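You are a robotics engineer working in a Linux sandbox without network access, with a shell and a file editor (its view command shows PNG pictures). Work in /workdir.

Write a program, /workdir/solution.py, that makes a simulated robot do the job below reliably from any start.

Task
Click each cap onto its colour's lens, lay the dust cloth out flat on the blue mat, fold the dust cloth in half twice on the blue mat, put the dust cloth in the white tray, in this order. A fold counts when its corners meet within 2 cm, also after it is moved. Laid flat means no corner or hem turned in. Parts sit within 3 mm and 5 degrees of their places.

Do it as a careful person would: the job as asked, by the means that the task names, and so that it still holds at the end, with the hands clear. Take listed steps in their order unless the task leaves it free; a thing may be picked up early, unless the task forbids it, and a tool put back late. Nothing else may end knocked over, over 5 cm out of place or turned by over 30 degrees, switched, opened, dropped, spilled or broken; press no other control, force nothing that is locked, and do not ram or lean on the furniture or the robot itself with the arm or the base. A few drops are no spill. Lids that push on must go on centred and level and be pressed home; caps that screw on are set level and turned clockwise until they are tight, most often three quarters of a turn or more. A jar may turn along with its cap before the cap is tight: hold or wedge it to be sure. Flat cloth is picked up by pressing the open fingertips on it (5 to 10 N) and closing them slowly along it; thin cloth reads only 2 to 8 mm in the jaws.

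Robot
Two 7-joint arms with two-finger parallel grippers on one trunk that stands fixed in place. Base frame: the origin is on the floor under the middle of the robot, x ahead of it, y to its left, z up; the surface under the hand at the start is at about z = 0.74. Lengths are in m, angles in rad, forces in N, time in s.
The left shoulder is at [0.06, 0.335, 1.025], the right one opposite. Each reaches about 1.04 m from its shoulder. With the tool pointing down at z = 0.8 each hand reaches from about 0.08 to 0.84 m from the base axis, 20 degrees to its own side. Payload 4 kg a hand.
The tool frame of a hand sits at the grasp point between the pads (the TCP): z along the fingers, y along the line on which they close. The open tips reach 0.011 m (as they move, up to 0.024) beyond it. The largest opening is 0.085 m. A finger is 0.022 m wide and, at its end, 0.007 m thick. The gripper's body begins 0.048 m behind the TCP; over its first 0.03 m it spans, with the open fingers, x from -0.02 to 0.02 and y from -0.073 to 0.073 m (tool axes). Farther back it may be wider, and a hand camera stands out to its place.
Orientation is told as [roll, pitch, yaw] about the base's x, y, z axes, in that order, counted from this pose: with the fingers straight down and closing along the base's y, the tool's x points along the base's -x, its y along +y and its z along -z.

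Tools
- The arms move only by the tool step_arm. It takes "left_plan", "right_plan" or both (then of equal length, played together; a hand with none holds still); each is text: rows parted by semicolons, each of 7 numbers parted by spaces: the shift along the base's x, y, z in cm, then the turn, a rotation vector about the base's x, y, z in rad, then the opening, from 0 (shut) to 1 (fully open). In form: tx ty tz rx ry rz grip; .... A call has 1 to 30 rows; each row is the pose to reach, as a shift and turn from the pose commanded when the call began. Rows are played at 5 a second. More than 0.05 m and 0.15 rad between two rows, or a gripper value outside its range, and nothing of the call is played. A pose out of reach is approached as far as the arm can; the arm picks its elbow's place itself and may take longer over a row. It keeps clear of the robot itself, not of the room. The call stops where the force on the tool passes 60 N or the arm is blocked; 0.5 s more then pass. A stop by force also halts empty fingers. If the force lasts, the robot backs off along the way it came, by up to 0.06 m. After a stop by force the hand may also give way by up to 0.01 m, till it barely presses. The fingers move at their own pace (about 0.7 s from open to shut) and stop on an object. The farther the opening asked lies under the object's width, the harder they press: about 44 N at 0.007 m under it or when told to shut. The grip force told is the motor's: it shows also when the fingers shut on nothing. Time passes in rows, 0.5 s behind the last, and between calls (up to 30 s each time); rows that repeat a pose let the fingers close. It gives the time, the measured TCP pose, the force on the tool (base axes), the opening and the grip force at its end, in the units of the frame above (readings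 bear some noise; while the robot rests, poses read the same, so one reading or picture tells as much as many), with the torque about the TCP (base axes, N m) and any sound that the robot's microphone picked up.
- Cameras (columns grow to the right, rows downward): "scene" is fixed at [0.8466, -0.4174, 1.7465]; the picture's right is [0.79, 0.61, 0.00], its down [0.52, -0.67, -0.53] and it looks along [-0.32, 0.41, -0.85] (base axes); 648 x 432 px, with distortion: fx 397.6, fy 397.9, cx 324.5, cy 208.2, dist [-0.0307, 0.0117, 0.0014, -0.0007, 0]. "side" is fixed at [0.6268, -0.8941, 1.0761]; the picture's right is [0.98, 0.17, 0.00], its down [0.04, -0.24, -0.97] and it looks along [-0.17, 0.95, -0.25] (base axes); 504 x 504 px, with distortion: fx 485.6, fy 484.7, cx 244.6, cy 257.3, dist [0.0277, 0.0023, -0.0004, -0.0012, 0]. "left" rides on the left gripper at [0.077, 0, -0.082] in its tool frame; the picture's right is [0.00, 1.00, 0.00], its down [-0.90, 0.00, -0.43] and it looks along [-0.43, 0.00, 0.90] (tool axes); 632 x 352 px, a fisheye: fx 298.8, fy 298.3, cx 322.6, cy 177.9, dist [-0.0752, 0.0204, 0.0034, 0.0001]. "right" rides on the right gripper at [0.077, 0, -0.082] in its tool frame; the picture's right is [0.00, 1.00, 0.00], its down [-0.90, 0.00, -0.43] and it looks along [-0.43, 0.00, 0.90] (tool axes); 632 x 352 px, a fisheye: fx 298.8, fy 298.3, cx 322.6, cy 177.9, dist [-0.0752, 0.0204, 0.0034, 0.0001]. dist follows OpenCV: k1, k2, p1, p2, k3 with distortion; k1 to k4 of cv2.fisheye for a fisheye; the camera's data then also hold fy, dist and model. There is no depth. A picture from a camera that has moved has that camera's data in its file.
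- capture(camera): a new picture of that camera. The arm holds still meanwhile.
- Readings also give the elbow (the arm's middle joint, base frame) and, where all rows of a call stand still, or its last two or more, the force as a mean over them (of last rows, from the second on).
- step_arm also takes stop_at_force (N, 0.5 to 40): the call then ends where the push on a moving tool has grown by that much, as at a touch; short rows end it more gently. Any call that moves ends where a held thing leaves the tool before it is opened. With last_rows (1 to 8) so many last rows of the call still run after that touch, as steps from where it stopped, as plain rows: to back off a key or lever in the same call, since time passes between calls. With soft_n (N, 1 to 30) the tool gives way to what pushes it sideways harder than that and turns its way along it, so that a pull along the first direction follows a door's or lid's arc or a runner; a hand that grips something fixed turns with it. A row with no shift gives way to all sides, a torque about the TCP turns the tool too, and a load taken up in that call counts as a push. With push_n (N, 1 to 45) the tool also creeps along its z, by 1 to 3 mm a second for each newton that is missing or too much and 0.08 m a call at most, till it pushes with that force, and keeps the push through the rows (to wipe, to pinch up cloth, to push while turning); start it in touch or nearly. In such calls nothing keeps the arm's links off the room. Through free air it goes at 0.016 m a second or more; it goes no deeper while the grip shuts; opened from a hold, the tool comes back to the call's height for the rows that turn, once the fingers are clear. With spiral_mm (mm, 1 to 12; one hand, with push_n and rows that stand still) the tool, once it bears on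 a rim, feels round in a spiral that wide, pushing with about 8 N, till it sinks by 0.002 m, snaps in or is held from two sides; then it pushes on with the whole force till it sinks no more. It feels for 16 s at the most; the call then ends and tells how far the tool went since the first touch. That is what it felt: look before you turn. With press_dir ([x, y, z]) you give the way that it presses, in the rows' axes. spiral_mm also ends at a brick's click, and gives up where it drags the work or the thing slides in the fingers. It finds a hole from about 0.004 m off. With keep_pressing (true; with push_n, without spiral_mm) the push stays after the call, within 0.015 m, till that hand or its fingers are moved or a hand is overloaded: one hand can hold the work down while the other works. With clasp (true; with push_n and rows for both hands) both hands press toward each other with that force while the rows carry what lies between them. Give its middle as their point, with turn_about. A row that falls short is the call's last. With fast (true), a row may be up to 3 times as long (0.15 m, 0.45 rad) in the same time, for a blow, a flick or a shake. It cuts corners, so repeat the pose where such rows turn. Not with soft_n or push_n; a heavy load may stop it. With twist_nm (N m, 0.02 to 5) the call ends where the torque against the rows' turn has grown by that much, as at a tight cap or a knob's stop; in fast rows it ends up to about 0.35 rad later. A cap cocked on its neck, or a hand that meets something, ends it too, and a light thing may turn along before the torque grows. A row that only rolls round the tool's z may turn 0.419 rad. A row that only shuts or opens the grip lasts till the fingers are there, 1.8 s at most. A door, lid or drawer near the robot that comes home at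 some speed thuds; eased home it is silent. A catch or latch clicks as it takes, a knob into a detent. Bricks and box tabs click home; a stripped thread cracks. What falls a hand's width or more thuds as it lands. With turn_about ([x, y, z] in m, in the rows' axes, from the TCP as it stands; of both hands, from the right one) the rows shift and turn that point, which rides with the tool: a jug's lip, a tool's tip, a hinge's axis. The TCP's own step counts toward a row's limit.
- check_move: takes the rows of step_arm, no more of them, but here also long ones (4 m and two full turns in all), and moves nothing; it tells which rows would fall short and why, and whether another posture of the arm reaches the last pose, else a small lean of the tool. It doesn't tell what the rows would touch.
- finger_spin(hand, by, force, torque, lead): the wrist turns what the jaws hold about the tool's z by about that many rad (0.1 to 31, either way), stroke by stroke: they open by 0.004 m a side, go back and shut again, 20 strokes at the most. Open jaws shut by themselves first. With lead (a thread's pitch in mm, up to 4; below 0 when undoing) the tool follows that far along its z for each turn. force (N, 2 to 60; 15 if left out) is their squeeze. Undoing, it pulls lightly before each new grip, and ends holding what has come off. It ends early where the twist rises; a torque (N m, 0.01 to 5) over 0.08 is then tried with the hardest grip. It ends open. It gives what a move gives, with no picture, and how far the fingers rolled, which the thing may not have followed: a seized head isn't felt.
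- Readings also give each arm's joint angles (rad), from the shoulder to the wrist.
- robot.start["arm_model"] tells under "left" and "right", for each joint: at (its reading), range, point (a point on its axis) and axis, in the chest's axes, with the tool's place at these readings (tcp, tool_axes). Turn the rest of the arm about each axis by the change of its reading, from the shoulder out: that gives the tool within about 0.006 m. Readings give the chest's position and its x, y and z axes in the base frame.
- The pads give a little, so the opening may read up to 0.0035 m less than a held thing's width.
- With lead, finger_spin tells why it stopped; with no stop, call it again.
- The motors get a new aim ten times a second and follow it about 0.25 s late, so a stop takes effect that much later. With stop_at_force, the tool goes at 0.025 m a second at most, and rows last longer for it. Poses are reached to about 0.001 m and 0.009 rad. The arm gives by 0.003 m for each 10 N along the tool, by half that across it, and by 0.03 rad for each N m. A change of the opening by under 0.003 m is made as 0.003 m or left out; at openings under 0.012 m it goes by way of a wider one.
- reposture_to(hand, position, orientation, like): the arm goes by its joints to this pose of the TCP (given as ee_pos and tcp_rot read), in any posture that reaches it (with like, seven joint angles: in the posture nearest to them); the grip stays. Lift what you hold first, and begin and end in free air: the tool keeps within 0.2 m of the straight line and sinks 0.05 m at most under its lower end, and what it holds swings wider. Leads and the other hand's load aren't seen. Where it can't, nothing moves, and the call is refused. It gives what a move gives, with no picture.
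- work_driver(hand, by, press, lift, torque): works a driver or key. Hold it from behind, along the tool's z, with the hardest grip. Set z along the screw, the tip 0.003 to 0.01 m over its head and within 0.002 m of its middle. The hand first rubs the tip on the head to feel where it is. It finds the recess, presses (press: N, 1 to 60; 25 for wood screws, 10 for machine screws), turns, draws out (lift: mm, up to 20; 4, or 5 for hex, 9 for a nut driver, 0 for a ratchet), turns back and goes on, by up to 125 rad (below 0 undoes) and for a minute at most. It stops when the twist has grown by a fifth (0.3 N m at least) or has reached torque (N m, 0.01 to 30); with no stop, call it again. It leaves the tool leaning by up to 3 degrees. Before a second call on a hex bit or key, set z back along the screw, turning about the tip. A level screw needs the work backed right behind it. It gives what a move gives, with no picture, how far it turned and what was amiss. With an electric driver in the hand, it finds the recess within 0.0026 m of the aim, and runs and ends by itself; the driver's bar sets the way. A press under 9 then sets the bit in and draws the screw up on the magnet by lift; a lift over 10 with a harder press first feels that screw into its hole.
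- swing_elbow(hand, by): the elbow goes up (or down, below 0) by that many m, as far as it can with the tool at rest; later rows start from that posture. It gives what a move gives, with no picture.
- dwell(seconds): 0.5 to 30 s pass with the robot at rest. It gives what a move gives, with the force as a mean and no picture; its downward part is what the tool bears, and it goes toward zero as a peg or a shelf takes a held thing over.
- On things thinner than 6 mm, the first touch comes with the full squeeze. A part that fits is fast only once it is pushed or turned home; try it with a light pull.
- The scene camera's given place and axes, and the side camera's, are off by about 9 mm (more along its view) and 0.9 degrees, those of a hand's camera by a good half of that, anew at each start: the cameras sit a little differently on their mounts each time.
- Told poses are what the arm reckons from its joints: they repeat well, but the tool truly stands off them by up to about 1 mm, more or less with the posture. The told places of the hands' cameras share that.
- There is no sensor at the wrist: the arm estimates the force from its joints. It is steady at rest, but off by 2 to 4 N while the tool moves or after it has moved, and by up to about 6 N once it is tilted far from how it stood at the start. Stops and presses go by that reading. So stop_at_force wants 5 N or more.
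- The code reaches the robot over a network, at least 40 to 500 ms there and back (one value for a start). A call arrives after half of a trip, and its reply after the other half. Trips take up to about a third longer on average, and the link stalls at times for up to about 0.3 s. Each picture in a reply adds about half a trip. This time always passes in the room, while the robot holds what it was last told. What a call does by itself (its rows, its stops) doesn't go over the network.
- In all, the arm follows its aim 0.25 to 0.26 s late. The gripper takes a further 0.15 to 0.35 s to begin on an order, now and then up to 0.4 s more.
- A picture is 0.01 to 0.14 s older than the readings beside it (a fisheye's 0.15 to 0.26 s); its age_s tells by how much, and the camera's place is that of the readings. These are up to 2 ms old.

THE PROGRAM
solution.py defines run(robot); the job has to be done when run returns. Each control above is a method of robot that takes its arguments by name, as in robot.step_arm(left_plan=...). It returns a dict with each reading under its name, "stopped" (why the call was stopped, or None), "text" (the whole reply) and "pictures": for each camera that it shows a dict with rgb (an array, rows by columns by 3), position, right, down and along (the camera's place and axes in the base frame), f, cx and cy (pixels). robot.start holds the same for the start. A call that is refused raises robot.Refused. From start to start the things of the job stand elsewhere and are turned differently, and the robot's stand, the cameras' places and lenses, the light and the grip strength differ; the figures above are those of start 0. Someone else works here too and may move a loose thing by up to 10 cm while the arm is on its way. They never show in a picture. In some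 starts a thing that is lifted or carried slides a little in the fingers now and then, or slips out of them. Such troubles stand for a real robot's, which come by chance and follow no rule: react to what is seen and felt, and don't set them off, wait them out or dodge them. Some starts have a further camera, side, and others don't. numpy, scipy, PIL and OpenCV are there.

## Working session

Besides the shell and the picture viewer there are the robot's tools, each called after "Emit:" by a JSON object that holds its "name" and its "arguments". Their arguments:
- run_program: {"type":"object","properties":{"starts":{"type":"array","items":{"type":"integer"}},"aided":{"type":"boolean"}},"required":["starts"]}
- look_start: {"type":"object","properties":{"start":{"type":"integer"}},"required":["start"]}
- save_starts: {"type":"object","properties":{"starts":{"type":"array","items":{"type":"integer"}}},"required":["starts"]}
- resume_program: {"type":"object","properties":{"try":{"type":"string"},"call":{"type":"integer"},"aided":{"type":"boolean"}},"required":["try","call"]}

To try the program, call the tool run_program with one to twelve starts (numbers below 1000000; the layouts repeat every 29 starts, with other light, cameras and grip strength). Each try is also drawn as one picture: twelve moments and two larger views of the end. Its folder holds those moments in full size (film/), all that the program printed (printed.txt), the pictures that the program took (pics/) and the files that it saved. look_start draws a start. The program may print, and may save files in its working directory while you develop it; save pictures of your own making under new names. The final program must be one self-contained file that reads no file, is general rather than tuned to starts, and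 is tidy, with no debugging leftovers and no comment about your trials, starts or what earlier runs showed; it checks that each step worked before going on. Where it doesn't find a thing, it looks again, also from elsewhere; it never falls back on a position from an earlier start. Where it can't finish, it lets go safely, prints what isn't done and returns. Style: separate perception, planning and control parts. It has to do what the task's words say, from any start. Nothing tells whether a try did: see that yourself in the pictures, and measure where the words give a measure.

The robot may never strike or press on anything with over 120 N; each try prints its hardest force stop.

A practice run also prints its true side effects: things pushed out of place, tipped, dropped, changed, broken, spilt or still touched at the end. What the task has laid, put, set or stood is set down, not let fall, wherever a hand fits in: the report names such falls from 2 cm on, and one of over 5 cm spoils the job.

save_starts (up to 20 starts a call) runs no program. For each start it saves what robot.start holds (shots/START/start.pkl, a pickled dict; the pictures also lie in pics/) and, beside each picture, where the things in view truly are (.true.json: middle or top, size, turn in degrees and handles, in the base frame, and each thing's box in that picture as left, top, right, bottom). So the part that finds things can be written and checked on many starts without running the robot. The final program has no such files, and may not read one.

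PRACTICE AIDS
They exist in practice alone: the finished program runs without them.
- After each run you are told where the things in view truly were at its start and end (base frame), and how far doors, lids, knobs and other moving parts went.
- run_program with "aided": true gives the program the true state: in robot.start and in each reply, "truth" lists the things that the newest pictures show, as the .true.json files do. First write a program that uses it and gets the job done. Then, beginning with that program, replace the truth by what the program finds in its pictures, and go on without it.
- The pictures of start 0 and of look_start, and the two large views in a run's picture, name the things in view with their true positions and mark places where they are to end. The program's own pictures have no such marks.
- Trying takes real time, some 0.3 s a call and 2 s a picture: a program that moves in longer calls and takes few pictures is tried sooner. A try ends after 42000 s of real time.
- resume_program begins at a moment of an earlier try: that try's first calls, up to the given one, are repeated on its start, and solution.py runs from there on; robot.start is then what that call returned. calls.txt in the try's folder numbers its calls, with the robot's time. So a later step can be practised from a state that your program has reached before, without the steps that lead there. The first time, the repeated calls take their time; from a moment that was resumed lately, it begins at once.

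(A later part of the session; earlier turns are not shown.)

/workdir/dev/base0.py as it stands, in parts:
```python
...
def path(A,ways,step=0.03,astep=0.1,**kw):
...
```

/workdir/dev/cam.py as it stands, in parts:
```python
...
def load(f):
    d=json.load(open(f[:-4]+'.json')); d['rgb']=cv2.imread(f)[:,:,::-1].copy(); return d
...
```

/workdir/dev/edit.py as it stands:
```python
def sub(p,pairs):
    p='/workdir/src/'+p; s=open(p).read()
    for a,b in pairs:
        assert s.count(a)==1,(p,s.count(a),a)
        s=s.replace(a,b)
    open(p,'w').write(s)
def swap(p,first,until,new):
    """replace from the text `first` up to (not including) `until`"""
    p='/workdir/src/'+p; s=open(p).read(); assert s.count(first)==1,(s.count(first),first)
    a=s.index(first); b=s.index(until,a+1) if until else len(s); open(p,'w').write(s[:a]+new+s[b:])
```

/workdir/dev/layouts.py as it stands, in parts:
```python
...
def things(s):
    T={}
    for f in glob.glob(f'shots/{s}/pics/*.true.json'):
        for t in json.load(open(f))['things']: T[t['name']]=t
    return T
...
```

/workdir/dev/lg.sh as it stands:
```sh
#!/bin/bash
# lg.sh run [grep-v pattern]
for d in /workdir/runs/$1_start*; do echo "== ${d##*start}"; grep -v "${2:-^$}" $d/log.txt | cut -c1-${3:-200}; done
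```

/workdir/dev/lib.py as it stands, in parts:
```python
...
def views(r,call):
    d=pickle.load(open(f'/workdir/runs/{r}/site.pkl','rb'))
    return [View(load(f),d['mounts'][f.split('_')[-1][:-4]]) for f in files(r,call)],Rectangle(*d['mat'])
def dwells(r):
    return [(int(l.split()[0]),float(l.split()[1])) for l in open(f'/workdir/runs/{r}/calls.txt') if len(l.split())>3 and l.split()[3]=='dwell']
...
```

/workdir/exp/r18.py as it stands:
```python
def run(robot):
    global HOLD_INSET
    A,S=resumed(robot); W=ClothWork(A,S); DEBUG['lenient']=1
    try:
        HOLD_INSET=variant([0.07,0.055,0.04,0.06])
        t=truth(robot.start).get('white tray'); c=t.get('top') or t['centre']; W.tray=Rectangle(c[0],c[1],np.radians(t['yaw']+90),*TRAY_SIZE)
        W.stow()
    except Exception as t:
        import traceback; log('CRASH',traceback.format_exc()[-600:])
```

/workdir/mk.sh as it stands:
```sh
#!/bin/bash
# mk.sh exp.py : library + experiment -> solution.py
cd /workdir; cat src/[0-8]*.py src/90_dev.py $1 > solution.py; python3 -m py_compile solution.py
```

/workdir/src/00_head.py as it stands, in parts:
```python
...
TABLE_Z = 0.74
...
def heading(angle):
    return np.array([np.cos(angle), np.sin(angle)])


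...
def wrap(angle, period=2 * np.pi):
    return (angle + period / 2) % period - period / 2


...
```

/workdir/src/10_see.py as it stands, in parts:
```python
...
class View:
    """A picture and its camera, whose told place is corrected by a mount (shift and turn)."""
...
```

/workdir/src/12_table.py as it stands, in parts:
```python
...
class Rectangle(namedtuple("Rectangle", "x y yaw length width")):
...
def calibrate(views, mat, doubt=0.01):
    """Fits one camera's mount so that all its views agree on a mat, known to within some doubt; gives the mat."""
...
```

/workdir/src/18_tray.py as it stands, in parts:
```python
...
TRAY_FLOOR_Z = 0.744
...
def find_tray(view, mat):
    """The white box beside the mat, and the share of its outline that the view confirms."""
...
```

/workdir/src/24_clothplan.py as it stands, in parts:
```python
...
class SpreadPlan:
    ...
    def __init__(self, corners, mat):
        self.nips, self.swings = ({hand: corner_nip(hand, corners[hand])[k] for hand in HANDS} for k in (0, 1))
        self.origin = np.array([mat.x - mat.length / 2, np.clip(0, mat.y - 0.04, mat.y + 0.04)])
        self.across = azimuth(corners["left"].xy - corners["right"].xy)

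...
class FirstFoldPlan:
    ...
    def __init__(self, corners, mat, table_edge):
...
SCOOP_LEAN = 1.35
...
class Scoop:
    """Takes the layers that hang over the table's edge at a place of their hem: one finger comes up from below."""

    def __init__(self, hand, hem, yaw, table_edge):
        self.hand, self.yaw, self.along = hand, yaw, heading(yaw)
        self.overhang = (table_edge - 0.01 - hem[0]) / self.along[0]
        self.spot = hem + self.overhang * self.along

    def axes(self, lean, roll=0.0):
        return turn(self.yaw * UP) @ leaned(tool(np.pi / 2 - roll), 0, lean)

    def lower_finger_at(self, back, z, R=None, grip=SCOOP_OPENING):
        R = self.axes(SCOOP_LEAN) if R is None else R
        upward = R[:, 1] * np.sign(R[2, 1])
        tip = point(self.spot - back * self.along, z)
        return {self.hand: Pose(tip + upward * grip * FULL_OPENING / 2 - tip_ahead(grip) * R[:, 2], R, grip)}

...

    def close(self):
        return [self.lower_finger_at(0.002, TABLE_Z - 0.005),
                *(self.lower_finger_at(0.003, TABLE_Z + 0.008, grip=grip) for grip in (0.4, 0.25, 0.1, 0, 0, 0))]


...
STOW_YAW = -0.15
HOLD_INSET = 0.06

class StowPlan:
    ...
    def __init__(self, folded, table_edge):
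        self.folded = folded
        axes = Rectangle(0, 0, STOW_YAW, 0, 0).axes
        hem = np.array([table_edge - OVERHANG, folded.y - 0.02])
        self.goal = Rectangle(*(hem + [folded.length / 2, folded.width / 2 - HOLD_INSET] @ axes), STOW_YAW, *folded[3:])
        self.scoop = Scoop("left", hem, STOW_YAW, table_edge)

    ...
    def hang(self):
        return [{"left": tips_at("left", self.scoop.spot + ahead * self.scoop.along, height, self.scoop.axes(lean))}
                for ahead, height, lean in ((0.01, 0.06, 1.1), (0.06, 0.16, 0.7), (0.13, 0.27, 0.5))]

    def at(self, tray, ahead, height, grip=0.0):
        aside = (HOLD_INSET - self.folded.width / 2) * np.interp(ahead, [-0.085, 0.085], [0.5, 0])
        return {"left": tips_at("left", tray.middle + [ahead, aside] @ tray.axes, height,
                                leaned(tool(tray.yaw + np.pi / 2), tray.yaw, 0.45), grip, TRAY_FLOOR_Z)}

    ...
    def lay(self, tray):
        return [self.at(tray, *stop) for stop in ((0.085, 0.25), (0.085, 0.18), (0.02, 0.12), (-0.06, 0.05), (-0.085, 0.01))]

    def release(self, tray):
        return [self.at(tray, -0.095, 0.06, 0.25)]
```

Emit:
{"name": "resume_program", "arguments": {"try": "109_start16", "call": 91, "aided": true}}

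```text
start 16: the program ran to its end; ended at 235 s after 31 calls; force stops 0; side effects: none; picture: runs/116_start16/film.png
truly, at the start (base frame, m): purple lens cap middle [0.706, -0.499, 0.746], turned -89.0 degrees; red lens cap middle [0.452, -0.415, 0.746], turned -119.0 degrees; yellow lens cap middle [0.492, -0.471, 0.746], turned -95.0 degrees; green lens cap middle [0.705, -0.439, 0.746], turned -173.0 degrees; blue lens cap middle [0.552, -0.482, 0.746], turned 83.0 degrees; dust cloth middle [0.701, -0.036, 0.751], its own corners [[0.581, -0.241, 0.743], [0.729, -0.167, 0.743], [0.83, 0.16, 0.762], [0.697, 0.092, 0.743]], 38% lying open; blue mat top [0.675, -0.06, 0.742], turned -90.0 degrees; white tray top [0.58, 0.315, 0.744], turned -90.0 degrees; chamber cover middle [0.58, -0.62, 0.757], turned -90.0 degrees; white tray middle [0.58, 0.315, 0.755], turned -90.0 degrees; scrap tray middle [0.72, -0.62, 0.751], turned -90.0 degrees
truly, at the end (base frame, m): purple lens cap middle [0.706, -0.499, 0.746], turned -89.0 degrees; red lens cap middle [0.452, -0.415, 0.746], turned -119.0 degrees; yellow lens cap middle [0.492, -0.471, 0.746], turned -95.0 degrees; green lens cap middle [0.705, -0.439, 0.746], turned -173.0 degrees; blue lens cap middle [0.552, -0.482, 0.746], turned 83.0 degrees; dust cloth middle [0.567, 0.313, 0.752], its own corners [[0.474, 0.253, 0.748], [0.48, 0.248, 0.761], [0.48, 0.252, 0.76], [0.475, 0.253, 0.75]], 24% lying open; blue mat top [0.675, -0.06, 0.742], turned -90.0 degrees; white tray top [0.58, 0.315, 0.744], turned -90.0 degrees; white tray middle [0.58, 0.315, 0.755], turned -90.0 degrees; chamber cover middle [0.58, -0.62, 0.757], turned -90.0 degrees; scrap tray middle [0.72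, -0.62, 0.751], turned -90.0 degrees
```

```bash
cd /workdir && for r in 115 116; do dev/lg.sh $r "site\|overview" 200; done; python3 - <<'EOF'
import cv2,numpy as np,glob
rows=[]
for r in ('115','116'):
    fs=sorted(glob.glob(f'runs/{r}_start*/pics/*left.png'))[-3:]
    rows.append(np.hstack([cv2.imread(f)[:,90:540] for f in fs]))
cv2.imwrite('v/a.png',np.vstack(rows))
EOF
```

```text
== 12
VARIANT 0 0.0700
tray left [640 403 -8.9 265 216] 1.0000 None
folded [564 -28 442 199 150] area 1.059 True ([-0.2 6.4] [-4.8 -1.1 0.1 4.2 10.6] 703)
   before [-8.2 8.3] [6.8 -2.1] [3.1 -0.4] max 18 w85.2
   drawn [-8.6 9.8] [4.4 -2.4] [0.8 1.1] max 18 w59.3
  at [10.6 4.5] [2.1 14.4] [15.0 2.2] [11.5 5.7]
 scoop overhang 0.0233 (l c1 w4.3 [57 8.3 -23])
   scooped [-7.3 8.0] [7.5 -2.9] [3.0 0.4] max 19 w4.3
tray left [641 402 -8.8 265 215] 0.8333 None
   lowered [4.9 7.0] [13.0 -4.9] [4.0 0.0] max 18 w4.3
tray left [640 402 -8.4 265 216] 1.0000 None
   stowed [3.9 7.0] [18.0 -4.8] [8.0 0.1] max 19 w85.2
in tray -0.0105
folded [627 408 39 198 151] area 1.013 True ([-0.9 7.3] [-4.0 -2.1 0.1 2.1 5.6] 513)
== 16
VARIANT 1 0.0550
tray left [582 315 -8.9 264 214] 0.9583 None
folded [564 -84 287 200 143] area 0.964 True ([1.2 -1.3] [-12.7 -2.6 -0.0 3.4 7.0] 589)
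   before [0.0 0.0] [2.2 0.4] [1.2 0.7] max 6 w84.8
   drawn [-4.3 1.4] [-1.3 1.8] [-1.1 0.8] max 14 w60.2
  at [7.0 1.9] [2.7 3.2] [5.7 3.7] [5.8 2.7]
 scoop overhang 0.0233 (l c1 w4.5 [41 -31 -8.7])
   scooped [15.6 10.5] [21 -3.9] [1.3 -1.8] max 48 w4.5
tray left [582 315 -9.2 264 214] 0.7917 None
   lowered [51 19.5] [33 -2.7] [7.0 -1.9] max 58 w4.8
tray left [582 315 -8.7 264 214] 0.9583 None
   stowed [6.0 -4.9] [6.0 -0.9] [1.0 0.0] max 15 w85.1
in tray -0.0166
folded [571 314 -70 194 142] area 0.880 True ([-5.4 -2.5] [-12.4 -8.6 -0.1 4.0 10.7] 214)
```

View /workdir/v/a.png

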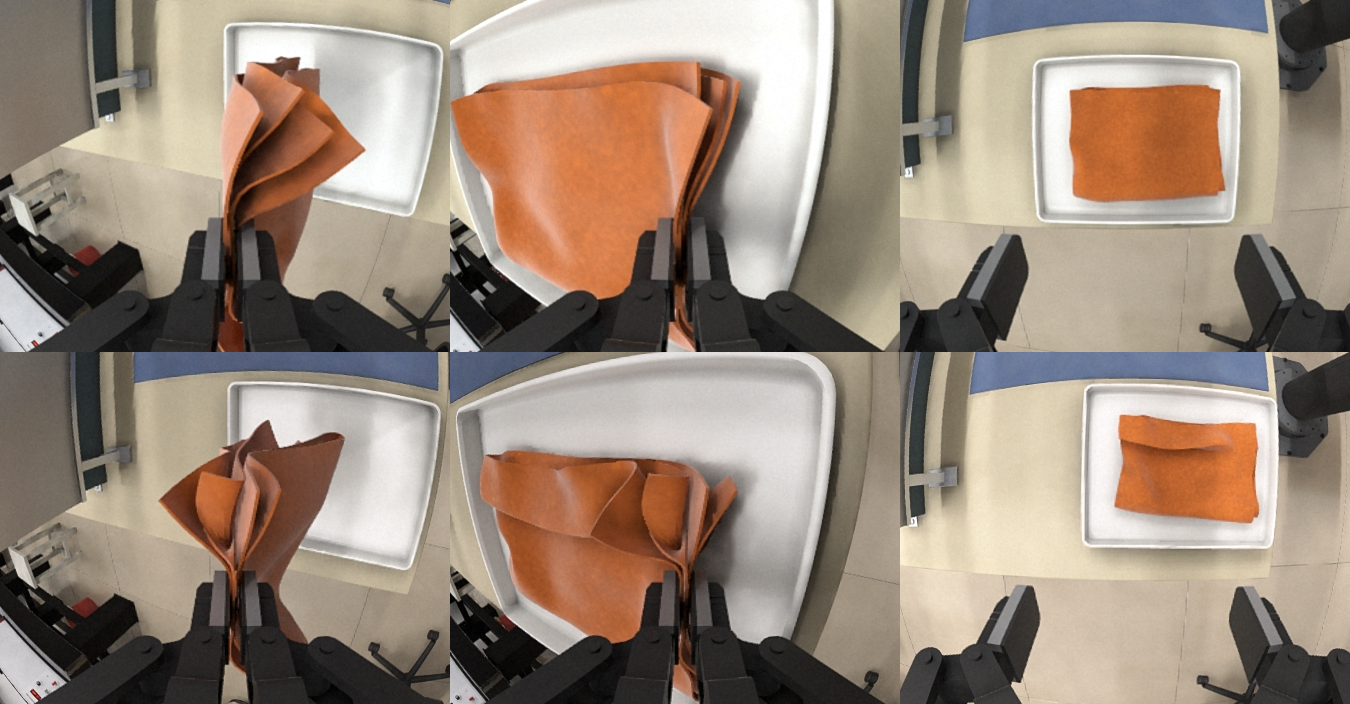

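```bash
cd /workdir && sed -i 's/variant(\[0.07,0.055,0.04,0.06\])/variant([0.03,0.03,0.03,0.03])/' exp/r18.py && echo 0 > exp/counter; ./mk.sh exp/r18.py
cat > dev/last3.sh <<'EOF'
#!/bin/bash
cd /workdir; for r in "$@"; do dev/lg.sh $r "site\|overview\|tray left\|VARIANT" 150; done; python3 - "$@" <<'PY'
import cv2,numpy as np,glob,sys
rows=[]
for r in sys.argv[1:]:
    for d in glob.glob(f'runs/{r}_start*'):
        fs=sorted(glob.glob(d+'/pics/*left.png'))[-3:]
        rows.append(np.hstack([cv2.resize(cv2.imread(f)[:,90:540],None,fx=0.75,fy=0.75,interpolation=cv2.INTER_AREA) for f in fs]))
cv2.imwrite('v/a.png',np.vstack(rows))
PY
EOF
chmod +x dev/last3.sh
```

```text
(no output)
```

Emit:
{"name": "resume_program", "arguments": {"try": "116_start16", "call": 91, "aided": true}}

```text
start 16: the program ran to its end; ended at 235 s after 31 calls; force stops 0; side effects: none; picture: runs/117_start16/film.png
truly, at the start (base frame, m): purple lens cap middle [0.706, -0.499, 0.746], turned -89.0 degrees; red lens cap middle [0.452, -0.415, 0.746], turned -119.0 degrees; yellow lens cap middle [0.492, -0.471, 0.746], turned -95.0 degrees; green lens cap middle [0.705, -0.439, 0.746], turned -173.0 degrees; blue lens cap middle [0.552, -0.482, 0.746], turned 83.0 degrees; dust cloth middle [0.701, -0.036, 0.751], its own corners [[0.581, -0.241, 0.743], [0.729, -0.167, 0.743], [0.83, 0.16, 0.762], [0.697, 0.092, 0.743]], 38% lying open; blue mat top [0.675, -0.06, 0.742], turned -90.0 degrees; white tray top [0.58, 0.315, 0.744], turned -90.0 degrees; chamber cover middle [0.58, -0.62, 0.757], turned -90.0 degrees; white tray middle [0.58, 0.315, 0.755], turned -90.0 degrees; scrap tray middle [0.72, -0.62, 0.751], turned -90.0 degrees
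truly, at the end (base frame, m): purple lens cap middle [0.706, -0.499, 0.746], turned -89.0 degrees; red lens cap middle [0.452, -0.415, 0.746], turned -119.0 degrees; yellow lens cap middle [0.492, -0.471, 0.746], turned -95.0 degrees; green lens cap middle [0.705, -0.439, 0.746], turned -173.0 degrees; blue lens cap middle [0.552, -0.482, 0.746], turned 83.0 degrees; dust cloth middle [0.564, 0.328, 0.752], its own corners [[0.467, 0.272, 0.755], [0.478, 0.261, 0.754], [0.475, 0.275, 0.755], [0.473, 0.27, 0.755]], 24% lying open; blue mat top [0.675, -0.06, 0.742], turned -90.0 degrees; white tray top [0.58, 0.315, 0.744], turned -90.0 degrees; white tray middle [0.58, 0.315, 0.755], turned -90.0 degrees; chamber cover middle [0.58, -0.62, 0.757], turned -90.0 degrees; scrap tray middle [0.72, -0.62, 0.751], turned -90.0 degrees
```

Emit:
{"name": "resume_program", "arguments": {"try": "112_start9", "call": 91, "aided": true}}

```text
start 9: the program ran to its end; ended at 236 s after 31 calls; force stops 0; side effects: none; picture: runs/118_start9/film.png
truly, at the start (base frame, m): purple lens cap middle [0.485, -0.581, 0.746], turned -110.0 degrees; red lens cap middle [0.679, -0.479, 0.746], turned 103.0 degrees; yellow lens cap middle [0.658, -0.418, 0.746], turned -49.0 degrees; green lens cap middle [0.75, -0.443, 0.746], turned 30.0 degrees; blue lens cap middle [0.543, -0.479, 0.746], turned -11.0 degrees; dust cloth middle [0.638, -0.034, 0.751], its own corners [[0.515, -0.236, 0.743], [0.662, -0.167, 0.743], [0.77, 0.16, 0.762], [0.636, 0.094, 0.743]], 39% lying open; blue mat top [0.675, -0.06, 0.742], turned -90.0 degrees; white tray top [0.581, 0.329, 0.744], turned -91.0 degrees; chamber cover middle [0.58, -0.62, 0.757], turned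 -90.0 degrees; scrap tray middle [0.72, -0.62, 0.751], turned -90.0 degrees
truly, at the end (base frame, m): purple lens cap middle [0.485, -0.581, 0.746], turned -110.0 degrees; red lens cap middle [0.679, -0.479, 0.746], turned 103.0 degrees; yellow lens cap middle [0.658, -0.418, 0.746], turned -49.0 degrees; green lens cap middle [0.75, -0.443, 0.746], turned 30.0 degrees; blue lens cap middle [0.543, -0.479, 0.746], turned -11.0 degrees; dust cloth middle [0.565, 0.344, 0.752], its own corners [[0.466, 0.279, 0.748], [0.473, 0.29, 0.751], [0.482, 0.289, 0.748], [0.472, 0.281, 0.749]], 25% lying open; blue mat top [0.675, -0.06, 0.742], turned -90.0 degrees; white tray top [0.581, 0.329, 0.744], turned -91.0 degrees; white tray middle [0.581, 0.329, 0.755], turned -91.0 degrees; chamber cover middle [0.58, -0.62, 0.757], turned -90.0 degrees; scrap tray middle [0.72, -0.62, 0.751], turned -90.0 degrees
```

Emit:
{"name": "resume_program", "arguments": {"try": "113_start10", "call": 91, "aided": true}}

```text
start 10: the program ran to its end; ended at 222 s after 31 calls; force stops 0; side effects: none; picture: runs/119_start10/film.png
truly, at the start (base frame, m): purple lens cap middle [0.492, -0.493, 0.746], turned 87.0 degrees; red lens cap middle [0.463, -0.393, 0.746], turned 129.0 degrees; yellow lens cap middle [0.538, -0.421, 0.746], turned -98.0 degrees; green lens cap middle [0.746, -0.416, 0.746], turned -86.0 degrees; blue lens cap middle [0.662, -0.394, 0.746], turned -164.0 degrees; dust cloth middle [0.634, 0.02, 0.751], its own corners [[0.554, -0.204, 0.743], [0.687, -0.106, 0.743], [0.722, 0.237, 0.761], [0.605, 0.144, 0.743]], 39% lying open; blue mat top [0.675, -0.01, 0.742], turned -90.0 degrees; white tray top [0.602, 0.39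, 0.744], turned -89.0 degrees; chamber cover middle [0.58, -0.57, 0.757], turned -90.0 degrees; scrap tray middle [0.72, -0.57, 0.751], turned -90.0 degrees
truly, at the end (base frame, m): purple lens cap middle [0.492, -0.493, 0.746], turned 87.0 degrees; red lens cap middle [0.463, -0.393, 0.746], turned 129.0 degrees; yellow lens cap middle [0.538, -0.421, 0.746], turned -98.0 degrees; green lens cap middle [0.746, -0.416, 0.746], turned -86.0 degrees; blue lens cap middle [0.662, -0.394, 0.746], turned -164.0 degrees; dust cloth middle [0.588, 0.402, 0.752], its own corners [[0.481, 0.35, 0.745], [0.49, 0.346, 0.751], [0.491, 0.344, 0.748], [0.488, 0.351, 0.747]], 25% lying open; blue mat top [0.675, -0.01, 0.742], turned -90.0 degrees; white tray top [0.601, 0.39, 0.744], turned -89.0 degrees; chamber cover middle [0.58, -0.57, 0.757], turned -90.0 degrees; white tray middle [0.601, 0.39, 0.755], turned -89.0 degrees; scrap tray middle [0.72, -0.57, 0.751], turned -90.0 degrees
```

```bash
cd /workdir && dev/last3.sh 117 118 119
```

```text
== 16
folded [564 -84 287 200 143] area 0.964 True ([1.2 -1.3] [-12.7 -2.6 -0.0 3.4 7.0] 589)
   before [0.0 0.0] [2.2 0.4] [1.2 0.7] max 6 w84.8
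   drawn [-4.3 1.4] [-1.3 1.8] [0.0 0.0] max 12 w60.2
  at [6.0 3.0] [1.8 4.4] [4.7 4.9] [6.0 3.0]
 scoop overhang 0.0233 (l c2 w4.8 [18.9 -0.7 -17.1])
   scooped [1.4 -2.8] [-1.2 7.9] [0.0 0.0] max 11 w4.8
   lowered [4.0 -2.0] [2.9 8.0] [2.0 0.0] max 10 w4.8
   stowed [11.1 -10.9] [8.0 3.1] [6.0 -1.9] max 16 w85.1
in tray -0.0142
folded [569 330 -72 194 143] area 0.884 True ([-5.2 -1.4] [-12.1 -8.6 -0.7 2.0 3.8] 232)
== 9
folded [562 -70 475 198 149] area 1.046 True ([-0.8 4.6] [-4.1 -2.1 0.1 6.4 10.3] 737)
   before [-3.9 9.9] [8.6 10.2] [1.3 0.4] max 13 w85.3
   drawn [-5.6 10.3] [7.6 10.2] [0.8 1.1] max 15 w59.2
  at [5.1 2.1] [-0.5 12.4] [12.6 12.4] [5.9 3.2]
 scoop overhang 0.0233 (l c2 w4.8 [18.9 -0.3 -8.0])
   scooped [-3.6 10.6] [9.7 9.6] [1.8 1.3] max 14 w4.8
   lowered [6.8 9.1] [11.8 8.3] [7.0 1.2] max 16 w5.2
   stowed [6.8 11.1] [15.8 10.3] [6.0 2.1] max 19 w85.3
in tray -0.0113
folded [562 347 -39 200 144] area 0.941 True ([1.3 0.2] [-10.3 -3.2 -0.0 3.7 7.6] 115)
== 10
folded [562 -14.3 405 199 152] area 1.032 True ([0.1 7.6] [-6.4 -1.5 0.0 3.0 11.2] 695)
   before [-4.9 -1.2] [1.2 -4.9] [1.4 -1.7] max 7 w85.1
   drawn [-5.1 0.2] [-0.4 -4.1] [0.0 0.0] max 6 w59.1
  at [7.1 11.2] [2.0 11.4] [6.7 7.1] [7.1 11.2]
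 scoop overhang 0.0233 (l c3 w4.5 [19.3 0.3 -18.0])
   scooped [-5.1 0.2] [0.6 -4.0] [1.0 0.1] max 7 w4.5
   lowered [0.0 0.0] [2.9 -4.1] [2.0 -0.0] max 9 w4.5
   stowed [8.9 -4.2] [9.9 -6.2] [7.0 0.9] max 12 w85.1
in tray -0.0237
folded [592 403 -65 199 144] area 0.769 True ([0.4 0.0] [-13.4 -6.6 -0.4 1.0 1.5] 348)
```

View /workdir/v/a.png

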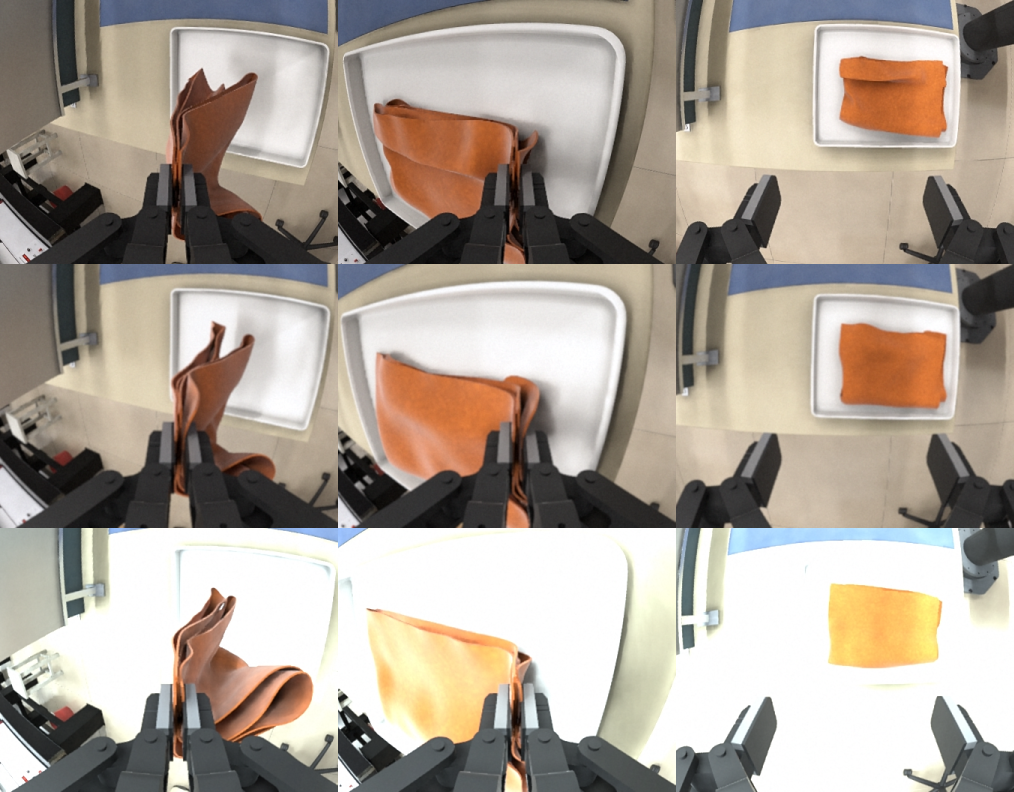

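```bash
cd /workdir && ls runs/117_start16/pics/*.png | tail -12 | xargs -n1 basename | tr '\n' ' '; ls runs/091_start16/pics/*.png | xargs -n1 basename | tr '\n' ' '; grep -v "corner \|straighten" runs/091_start16/log.txt | cut -c1-190 | head -32; python3 - <<'EOF'
import sys; sys.path.insert(0,'/workdir/dev')
from lib import *
r='091_start16'; D=dwells(r); print(D)
ims=[]
for call,t in D[-8:-2]:
    vs,m=views(r,call)
    ims+= [cv2.resize(v.rgb[:,60:572,::-1],None,fx=0.62,fy=0.62,interpolation=cv2.INTER_AREA) for v in vs]
ims=ims[:8]; ims+=[ims[0]*0]*(-len(ims)%4)
cv2.imwrite('v/a.png',np.vstack([np.hstack(ims[i:i+4]) for i in range(0,len(ims),4)]))
EOF
```

```text
120_left.png 121_right.png 126_left.png 131_left.png 142_left.png 146_left.png 152_left.png 000_left.png 000_right.png 000_scene.png 000_side.png 003_left.png 004_right.png 008_left.png 009_right.png 013_left.png 014_right.png 018_left.png 019_right.png 023_left.png 024_right.png 028_right.png 033_right.png 040_left.png 045_left.png 058_left.png 059_right.png 070_left.png 071_right.png 076_left.png 077_right.png 082_left.png 083_right.png 092_right.png 103_left.png 104_right.png 108_right.png 116_left.png 117_right.png 122_left.png 128_left.png 133_left.png 141_left.png VARIANT 15 (0.0080 1.0000)
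 CLOTH overview t26 [581 -241 743] [729 -167 743] [830 160 762] [697 92 743]  open 0.38 top 0.775
flat? False (- - - -) area 0.369
spread (1.0400 4.4100 5.5100) ([730 -168] [581 -241])
 pinch 0.000 ((r c0 w2.6 [-14.9 0.4 0.2]))
 pinch 0.000 ((l c1 w1.9 [-0.7 8.8 8.0]))
 laid ((l c1 w1.9 [-1.0 6.7 10.9]) (r c0 w2.6 [-13.0 -0.0 0.9]))
 CLOTH overview t78 [891 -166 745] [895 125 743] [517 137 743] [514 -161 743]  open 0.99 top 0.759
flat? False (0.05 0.31 0.17 0.19 [381 290] -0.0065) area 0.978
 slide (([532 123] [-60 3.2]) ([530 -147] [-56 -7.5]))
 CLOTH overview t93 [851 -163 743] [853 131 743] [459 135 743] [458 -162 743]  open 1.00 top 0.751
flat? True (0.17 0.20 0.31 0.15 [391 292] -0.0095) area 0.999
 pinch 0.002 ((l c1 w2.9 [-19.0 -175 17.3]) (r c3 w2.6 [-21 -173 18.6]))
 off left [-1.8 0.0] (0.1746 -0.1709)
 off right [1.2 -0.0] (0.1759 -0.1734)
 CLOTH half t125 [500 -170 744] [403 109 730] 21:2 30:2 open 0.52 top 0.770
half [537 2.7 387 198 300] True ([-1.2 1.6] [-1.5 -1.0 -0.0 1.9 2.7] 490)
 scoop overhang 0.0314 (r c1 w2.6 [-14.3 0.9 -15.0])
  rot -1 moved [-7.0 3.7] [-0.8 0.9] [13.9 11.3] [12.7 19.3] [-0.8 0.9]
  landed [-11.2 1.7] [21 3.4] [19.3 11.3] [-10.3 1.4]
  released [-6.1 -4.5] [-6.1 -4.5] [-3.9 -4.3] [-4.9 -4.0]
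 CLOTH overview t176 [490 -179 745] [490 -179 751] 10:6 20:5 21:3 30:2 31:5 32:3 open 0.24 top 0.768
folded [564 -84 289 200 143] area 0.969 True ([0.7 -0.9] [-13.8 -1.7 0.0 3.6 7.2] 561)
tray left [582 315 -8.4 264 214] 1.0000 None
   before [0.0 0.0] [2.2 0.4] [1.2 0.7] max 6 w84.8
 pinch 0.000 ((l c2 w1.9 [-94 113 32]))
   clamped [-2.7 5.0] [1.1 3.8] [0.0 0.0] max 11 w1.9
tray left [581 311 -8.1 263 215] 0.5417 None
   carried [-2.0 1.0] [1.0 2.0] [0.0 0.0] max 7 w1.9
   lowered [-3.0 5.0] [2.0 6.0] [1.0 -1.0] max 9 w1.9
tray left [582 315 -9.5 264 214] 0.9583 None
   stowed [-3.0 4.0] [1.9 6.0] [1.0 -1.0] max 9 w85.1
[(2, 4.3), (6, 9.3), (10, 14.5), (14, 19.1), (18, 26.5), (22, 31.7), (26, 37.6), (32, 47.1), (36, 53.1), (45, 78.4), (54, 93.4), (59, 100.0), (64, 109.2), (72, 125.2), (80, 153.5), (84, 158.6), (91, 176.4), (96, 182.6), (101, 191.3), (106, 200.7), (113, 212.3)]
```

View /workdir/v/a.png

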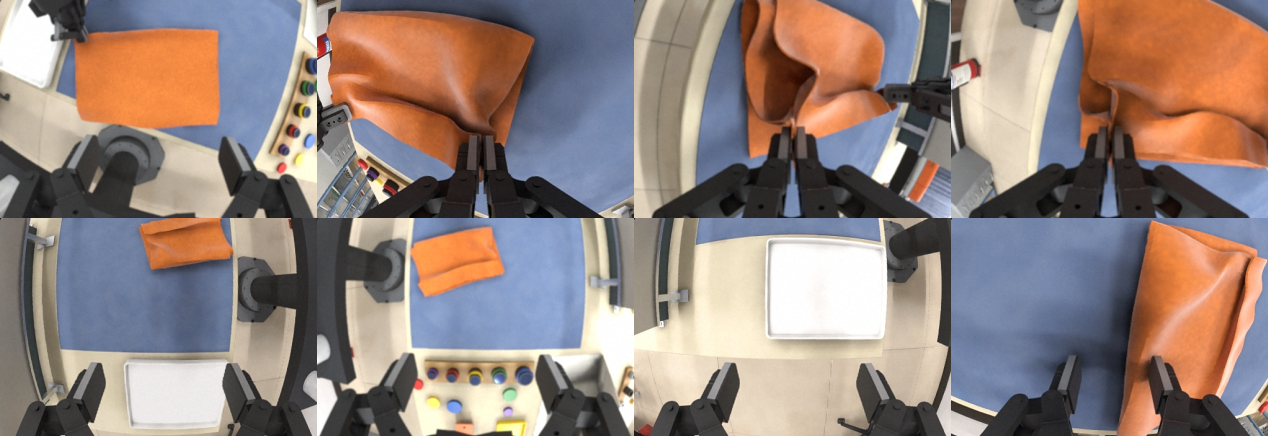

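```bash
cd /workdir && python3 - <<'EOF'
import sys; sys.path.insert(0,'dev')
from edit import *
sub('24_clothplan.py',[('HOLD_INSET = 0.06','HOLD_INSET = 0.033\nHOLD_LEAN = 0.85'),
('''    def close(self):
        return [self.lower_finger_at(0.002, TABLE_Z - 0.005),
                *(self.lower_finger_at(0.003, TABLE_Z + 0.008, grip=grip) for grip in (0.4, 0.25, 0.1, 0, 0, 0))]
''','''    def close(self):
        return [self.lower_finger_at(0.002, TABLE_Z - 0.005),
                *(self.lower_finger_at(0.003, TABLE_Z + 0.008, self.axes(self.lean), grip) for grip in (0.4, 0.25, 0.1, 0, 0, 0))]
'''),
('''    def __init__(self, hand, hem, yaw, table_edge):
        self.hand, self.yaw, self.along = hand, yaw, heading(yaw)''','''    def __init__(self, hand, hem, yaw, table_edge, lean=SCOOP_LEAN):
        self.hand, self.yaw, self.lean, self.along = hand, yaw, lean, heading(yaw)'''),
('Scoop("left", hem, STOW_YAW, table_edge)','Scoop("left", hem, STOW_YAW, table_edge, HOLD_LEAN)'),
('((0.01, 0.06, 1.1), (0.06, 0.16, 0.7), (0.13, 0.27, 0.5))','((0.01, 0.06, HOLD_LEAN), (0.06, 0.16, 0.7), (0.13, 0.27, 0.6))'),
('aside = (HOLD_INSET - self.folded.width / 2) * np.interp(ahead, [-0.085, 0.085], [0.5, 0])','aside = np.interp(ahead, [-0.08, 0.085], [-0.036, -0.008])'),
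('tray.yaw, 0.45), grip, TRAY_FLOOR_Z)','tray.yaw, 0.6), grip, TRAY_FLOOR_Z)'),
('(-0.06, 0.05), (-0.085, 0.01))]','(-0.055, 0.05), (-0.078, 0.014))]'),('self.at(tray, -0.095, 0.06, 0.25)','self.at(tray, -0.09, 0.065, 0.25)')])
EOF
sed -i 's/        HOLD_INSET=variant.*//; /global HOLD/d' exp/r18.py; ./mk.sh exp/r18.py
```

```text
(no output)
```

Emit:
{"name": "resume_program", "arguments": {"try": "118_start9", "call": 91, "aided": true}}

```text
start 9: the program ran to its end; ended at 237 s after 31 calls; force stops 0; side effects: none; picture: runs/120_start9/film.png
truly, at the start (base frame, m): purple lens cap middle [0.485, -0.581, 0.746], turned -110.0 degrees; red lens cap middle [0.679, -0.479, 0.746], turned 103.0 degrees; yellow lens cap middle [0.658, -0.418, 0.746], turned -49.0 degrees; green lens cap middle [0.75, -0.443, 0.746], turned 30.0 degrees; blue lens cap middle [0.543, -0.479, 0.746], turned -11.0 degrees; dust cloth middle [0.638, -0.034, 0.751], its own corners [[0.515, -0.236, 0.743], [0.662, -0.167, 0.743], [0.77, 0.16, 0.762], [0.636, 0.094, 0.743]], 39% lying open; blue mat top [0.675, -0.06, 0.742], turned -90.0 degrees; white tray top [0.581, 0.329, 0.744], turned -91.0 degrees; chamber cover middle [0.58, -0.62, 0.757], turned -90.0 degrees; scrap tray middle [0.72, -0.62, 0.751], turned -90.0 degrees
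truly, at the end (base frame, m): purple lens cap middle [0.485, -0.581, 0.746], turned -110.0 degrees; red lens cap middle [0.679, -0.479, 0.746], turned 103.0 degrees; yellow lens cap middle [0.658, -0.418, 0.746], turned -49.0 degrees; green lens cap middle [0.75, -0.443, 0.746], turned 30.0 degrees; blue lens cap middle [0.543, -0.479, 0.746], turned -11.0 degrees; dust cloth middle [0.572, 0.329, 0.752], its own corners [[0.475, 0.267, 0.75], [0.476, 0.275, 0.754], [0.485, 0.276, 0.751], [0.477, 0.27, 0.751]], 24% lying open; blue mat top [0.675, -0.06, 0.742], turned -90.0 degrees; white tray top [0.581, 0.329, 0.744], turned -91.0 degrees; white tray middle [0.581, 0.329, 0.755], turned -91.0 degrees; chamber cover middle [0.58, -0.62, 0.757], turned -90.0 degrees; scrap tray middle [0.72, -0.62, 0.751], turned -90.0 degrees
```

Emit:
{"name": "resume_program", "arguments": {"try": "115_start12", "call": 91, "aided": true}}

```text
start 12: the program ran to its end; ended at 240 s after 31 calls; force stops 0; side effects: none; picture: runs/121_start12/film.png
truly, at the start (base frame, m): purple lens cap middle [0.64, -0.492, 0.746], turned 77.0 degrees; red lens cap middle [0.678, -0.404, 0.746], turned 83.0 degrees; yellow lens cap middle [0.484, -0.451, 0.746], turned 12.0 degrees; green lens cap middle [0.744, -0.415, 0.746], turned -23.0 degrees; blue lens cap middle [0.585, -0.412, 0.746], turned -113.0 degrees; dust cloth middle [0.727, -0.045, 0.751], its own corners [[0.62, -0.258, 0.743], [0.764, -0.175, 0.743], [0.842, 0.159, 0.762], [0.714, 0.082, 0.743]], 39% lying open; blue mat top [0.675, -0.01, 0.742], turned -90.0 degrees; white tray top [0.64, 0.403, 0.744], turned -91.0 degrees; chamber cover middle [0.58, -0.57, 0.757], turned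 -90.0 degrees; scrap tray middle [0.72, -0.57, 0.751], turned -90.0 degrees
truly, at the end (base frame, m): purple lens cap middle [0.64, -0.492, 0.746], turned 77.0 degrees; red lens cap middle [0.678, -0.404, 0.746], turned 83.0 degrees; yellow lens cap middle [0.484, -0.451, 0.746], turned 12.0 degrees; green lens cap middle [0.744, -0.415, 0.746], turned -23.0 degrees; blue lens cap middle [0.585, -0.412, 0.746], turned -113.0 degrees; dust cloth middle [0.634, 0.407, 0.75], its own corners [[0.534, 0.34, 0.747], [0.532, 0.348, 0.75], [0.544, 0.336, 0.748], [0.54, 0.34, 0.748]], 26% lying open; blue mat top [0.675, -0.01, 0.742], turned -90.0 degrees; white tray top [0.64, 0.403, 0.744], turned -91.0 degrees; white tray middle [0.64, 0.403, 0.755], turned -91.0 degrees; chamber cover middle [0.58, -0.57, 0.757], turned -90.0 degrees; scrap tray middle [0.72, -0.57, 0.751], turned -90.0 degrees
```

```bash
cd /workdir && dev/last3.sh 120 121
```

```text
== 9
folded [562 -70 475 198 149] area 1.045 True ([-0.8 4.6] [-4.1 -2.1 0.1 6.4 10.3] 737)
   before [-3.9 9.9] [8.6 10.2] [1.3 0.4] max 13 w85.3
   drawn [-5.6 10.3] [7.6 10.2] [1.0 0.1] max 15 w59.2
  at [5.4 3.1] [-0.2 13.4] [12.9 13.4] [6.4 3.3]
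 scoop overhang 0.0233 (l c2 w5.6 [19.5 -1.0 -10.5])
   scooped [-1.5 9.9] [9.8 8.6] [4.9 0.7] max 18 w5.6
  STEP t=221.2  (left joints [-0.332, 0.166, -0.447, 1.911, 0.225, 0.496, 1.342]) l [0.5682, 0.3058, 1.0368] F[-1.2, -0.2, 0.1] w0.0052
   lowered [1.8 11.0] [8.8 10.2] [6.0 2.1] max 17 w5.2
   stowed [0.8 8.0] [9.8 9.2] [1.9 3.0] max 13 w85.3
in tray -0.0123
folded [573 326 15.4 199 150] area 0.944 True ([-0.3 6.4] [-17.0 -5.1 0.2 4.9 8.7] 151)
== 12
folded [564 -28 442 199 150] area 1.059 True ([-0.2 6.4] [-4.8 -1.1 0.1 4.2 10.6] 703)
   before [-8.2 8.3] [6.8 -2.1] [3.1 -0.4] max 18 w85.2
   drawn [-7.6 10.0] [7.4 -1.9] [2.8 1.4] max 19 w59.3
  at [8.2 3.6] [0.6 13.5] [15.6 1.6] [11.0 5.0]
 scoop overhang 0.0233 (l c3 w4.8 [27 2.0 -13.0])
   scooped [-6.4 9.1] [5.5 -3.2] [2.0 0.3] max 22 w4.8
   lowered [-4.1 9.0] [5.0 -3.0] [1.0 0.0] max 21 w4.3
   stowed [-2.1 8.0] [10.0 -3.9] [6.0 0.1] max 17 w85.2
in tray -0.0247
folded [636 408 -23 200 150] area 1.011 True ([0.7 6.3] [-3.8 -2.6 -0.1 1.8 2.2] 511)
```

```bash
cd /workdir; ls runs/091_start10/pics/*.png | xargs -n1 basename | tr '\n' ' '; ls shots | wc -l; python3 - <<'EOF'
import cv2,numpy as np,glob
d='runs/091_start10/pics/'
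fs=sorted(glob.glob(d+'*.png'))
pick=[d+'000_scene.png',d+'008_left.png',d+'018_left.png']+fs[-2:]+[d+'003_left.png']
im=[cv2.resize(cv2.imread(f),(440,260),interpolation=cv2.INTER_AREA) for f in pick]
cv2.imwrite('v/a.png',np.vstack([np.hstack(im[:3]),np.hstack(im[3:])]))
EOF
cat dev/t_tray.py | head -30
```

```text
000_left.png 000_right.png 000_scene.png 000_side.png 003_left.png 004_right.png 008_left.png 009_right.png 013_left.png 014_right.png 017_left.png 018_right.png 022_left.png 023_right.png 027_right.png 032_right.png 039_left.png 044_left.png 056_left.png 057_right.png 067_left.png 068_right.png 073_left.png 074_right.png 079_left.png 080_right.png 089_right.png 100_left.png 101_right.png 105_right.png 114_left.png 115_right.png 120_left.png 124_right.png 40
from lib import *
def err(s,tray,q):
    t=things(s)['white tray']; tp=t.get('top') or t.get('centre')
    return 'none' if tray is None else '%.0f %.0f %.1f q%.2f'%(1000*(tray.x-tp[0]),1000*(tray.y-tp[1]),np.degrees(wrap(tray.yaw-np.radians(t['yaw']),np.pi/2)),q)
out=[]
for s in range(40):
    yc=things(s)['blue mat']['top'][1]; mat=Rectangle(0.675,yc,0,0.46,0.5)
    v=View(load(f'shots/{s}/pics/000_scene.png'),np.zeros(6)); calibrate([v],mat,0.0001)
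    out.append('%d: %s'%(s,err(s,*find_tray(v,mat))))
print(' | '.join(out))
for s in (0,1,2,3,5,7,8,10,11,14,16,30):
    yc=things(s)['blue mat']['top'][1]; mat=Rectangle(0.675,yc,0,0.46,0.5); o=[]
    for h in HANDS:
        M=np.zeros(6); V=[View(load(f),M) for f in sorted(glob.glob(f'runs/041_start{s}/pics/*{h}.png'))]; m=calibrate(V,mat)
        e=table_front(V,m); c=DEBUG['front']
        o.append('%s edge %s gap %s peak %.1f/%.1f y%.0f'%(h[0],e and '%.3f'%e,e and '%.0f'%(1000*(m.x-m.length/2-e)),np.max(c),np.median(c),1000*(m.y-yc)))
        if h=='left': o.append(err(s,*max([find_tray(v,m) for v in V],key=lambda t:t[1])))
    print(s,o)[ WARN:0@0.038] global loadsave.cpp:275 findDecoder imread_('runs/091_start10/pics/018_left.png'): can't open/read file: check file path/integrity
Traceback (most recent call last):
  File "<stdin>", line 5, in <module>
cv2.error: OpenCV(4.12.0) /io/opencv/modules/imgproc/src/resize.cpp:4208: error: (-215:Assertion failed) !ssize.empty() in function 'resize'
```

View /workdir/v/a.png

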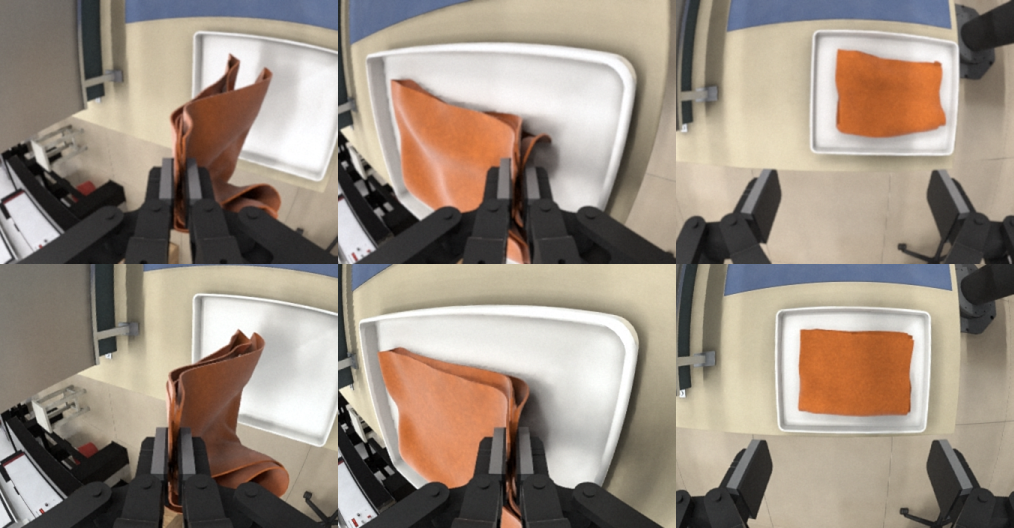

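```bash
cd /workdir && python3 - <<'EOF'
import cv2,numpy as np,glob
d='runs/091_start10/pics/'
fs=sorted(glob.glob(d+'*.png'))
pick=[d+'000_scene.png',d+'008_left.png',d+'017_left.png']+fs[-2:]+[d+'013_left.png']
im=[cv2.resize(cv2.imread(f),(440,260),interpolation=cv2.INTER_AREA) for f in pick]
cv2.imwrite('v/a.png',np.vstack([np.hstack(im[:3]),np.hstack(im[3:])]))
EOF
cd dev; python3 t_tray.py 2>&1 | head -1 | cut -c1-1200; sed -n 1,20p layouts.py
```

```text
Traceback (most recent call last):
import json,numpy as np,glob
def things(s):
    T={}
    for f in glob.glob(f'shots/{s}/pics/*.true.json'):
        for t in json.load(open(f))['things']: T[t['name']]=t
    return T
if __name__=='__main__':
  for s in range(29):
    T=things(s); t=T['white tray']; m=T['blue mat']
    t['top']=t.get('top') or t.get('centre'); x,y,_=t['top']
    a=np.array([x-0.08,y+0.07,0.92])-[0.06,-0.335,1.025]; b=np.array([x-0.08,y-0.075,0.76])-[0.06,-0.335,1.025]
    print(s,t['top'],t['yaw'],m['top'][1],'start %.3f end %.3f'%(np.linalg.norm(a),np.linalg.norm(b)))
```

View /workdir/v/a.png

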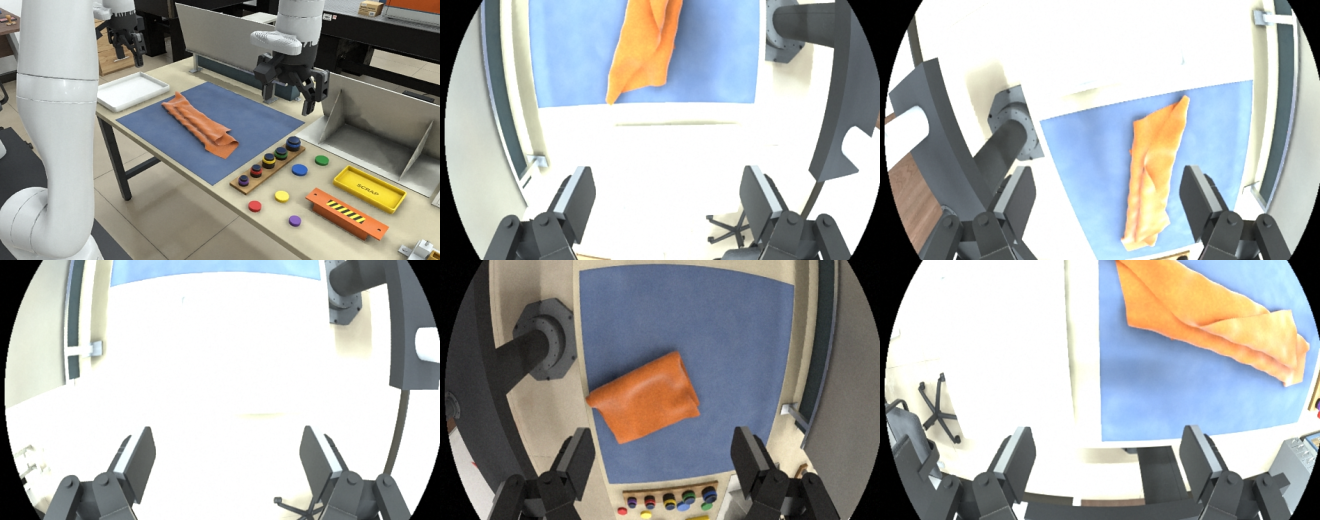

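```bash
cd /workdir && cat > dev/t_tray.py <<'EOF'
from lib import *
def err(s,tray,q):
    t=things(s)['white tray']; tp=t.get('top') or t.get('centre')
    return 'none' if tray is None else '%.0f %.0f %.0f q%.1f'%(1000*(tray.x-tp[0]),1000*(tray.y-tp[1]),np.degrees(wrap(tray.yaw-np.radians(t['yaw']),np.pi/2)),q)
out=[]
for s in range(40):
    yc=things(s)['blue mat']['top'][1]; mat=Rectangle(0.675,yc,0,0.46,0.5)
    v=View(load(f'shots/{s}/pics/000_scene.png'),np.zeros(6))
    try: calibrate([v],mat,0.0001); out.append('%d: %s'%(s,err(s,*find_tray(v,mat))))
    except Exception as e: out.append('%d: %s'%(s,repr(e)[:30]))
print(' | '.join(out))
import collections
ims=[]
for s in range(40):
    vs=[View(load(f'shots/{s}/pics/000_{h}.png'),np.zeros(6)) for h in ('left','right','scene')]
    ims.append('%d:%s'%(s,'/'.join('%.0f'%(100*(v.rgb.min(2)>250).mean()) for v in vs)))
print(' '.join(ims))
EOF
python3 dev/t_tray.py 2>&1 | tail -3
```

```text
0: -0 4 -1 q1.0 | 1: -1 5 -0 q1.0 | 2: -2 3 -0 q1.0 | 3: -3 0 0 q1.0 | 4: -2 8 -1 q0.6 | 5: -2 0 0 q1.0 | 6: -1 -2 0 q1.0 | 7: -1 7 -0 q1.0 | 8: 1 9 -1 q0.8 | 9: -1 2 -0 q0.8 | 10: -7 96 1 q0.1 | 11: 1 2 -0 q0.6 | 12: -2 4 0 q1.0 | 13: -1 12 0 q1.0 | 14: -1 3 -0 q1.0 | 15: -2 6 -1 q0.8 | 16: -2 3 -0 q0.9 | 17: -0 8 -0 q1.0 | 18: -1 -12 -0 q0.5 | 19: -2 4 -0 q1.0 | 20: -2 37 0 q1.0 | 21: -1 7 -0 q0.8 | 22: 0 3 0 q0.8 | 23: 34 7 -1 q0.9 | 24: -1 5 0 q1.0 | 25: -8 51 -1 q0.4 | 26: -0 4 0 q0.7 | 27: -1 4 -0 q1.0 | 28: -2 2 -0 q1.0 | 29: -2 3 -0 q1.0 | 30: 0 2 0 q0.8 | 31: 5 44 -2 q0.5 | 32: -1 37 1 q1.0 | 33: -0 4 -1 q1.0 | 34: -2 4 0 q0.9 | 35: 1 0 -0 q1.0 | 36: 0 3 -0 q0.8 | 37: -2 5 0 q1.0 | 38: -0 0 -0 q1.0 | 39: -5 -10 0 q0.6
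0:0/0/0 1:0/0/1 2:0/0/0 3:1/1/0 4:3/1/0 5:0/1/2 6:1/0/0 7:0/0/0 8:3/0/0 9:4/0/0 10:38/3/0 11:3/0/0 12:2/0/0 13:4/1/0 14:0/0/3 15:0/0/0 16:0/3/1 17:0/2/0 18:1/1/0 19:4/0/0 20:4/0/1 21:4/1/0 22:4/0/0 23:0/0/0 24:0/0/0 25:0/0/0 26:0/2/0 27:0/2/0 28:0/1/0 29:5/2/0 30:0/0/0 31:2/1/0 32:1/0/0 33:6/0/0 34:0/0/0 35:0/0/0 36:5/0/0 37:0/1/0 38:1/1/0 39:0/0/0
```

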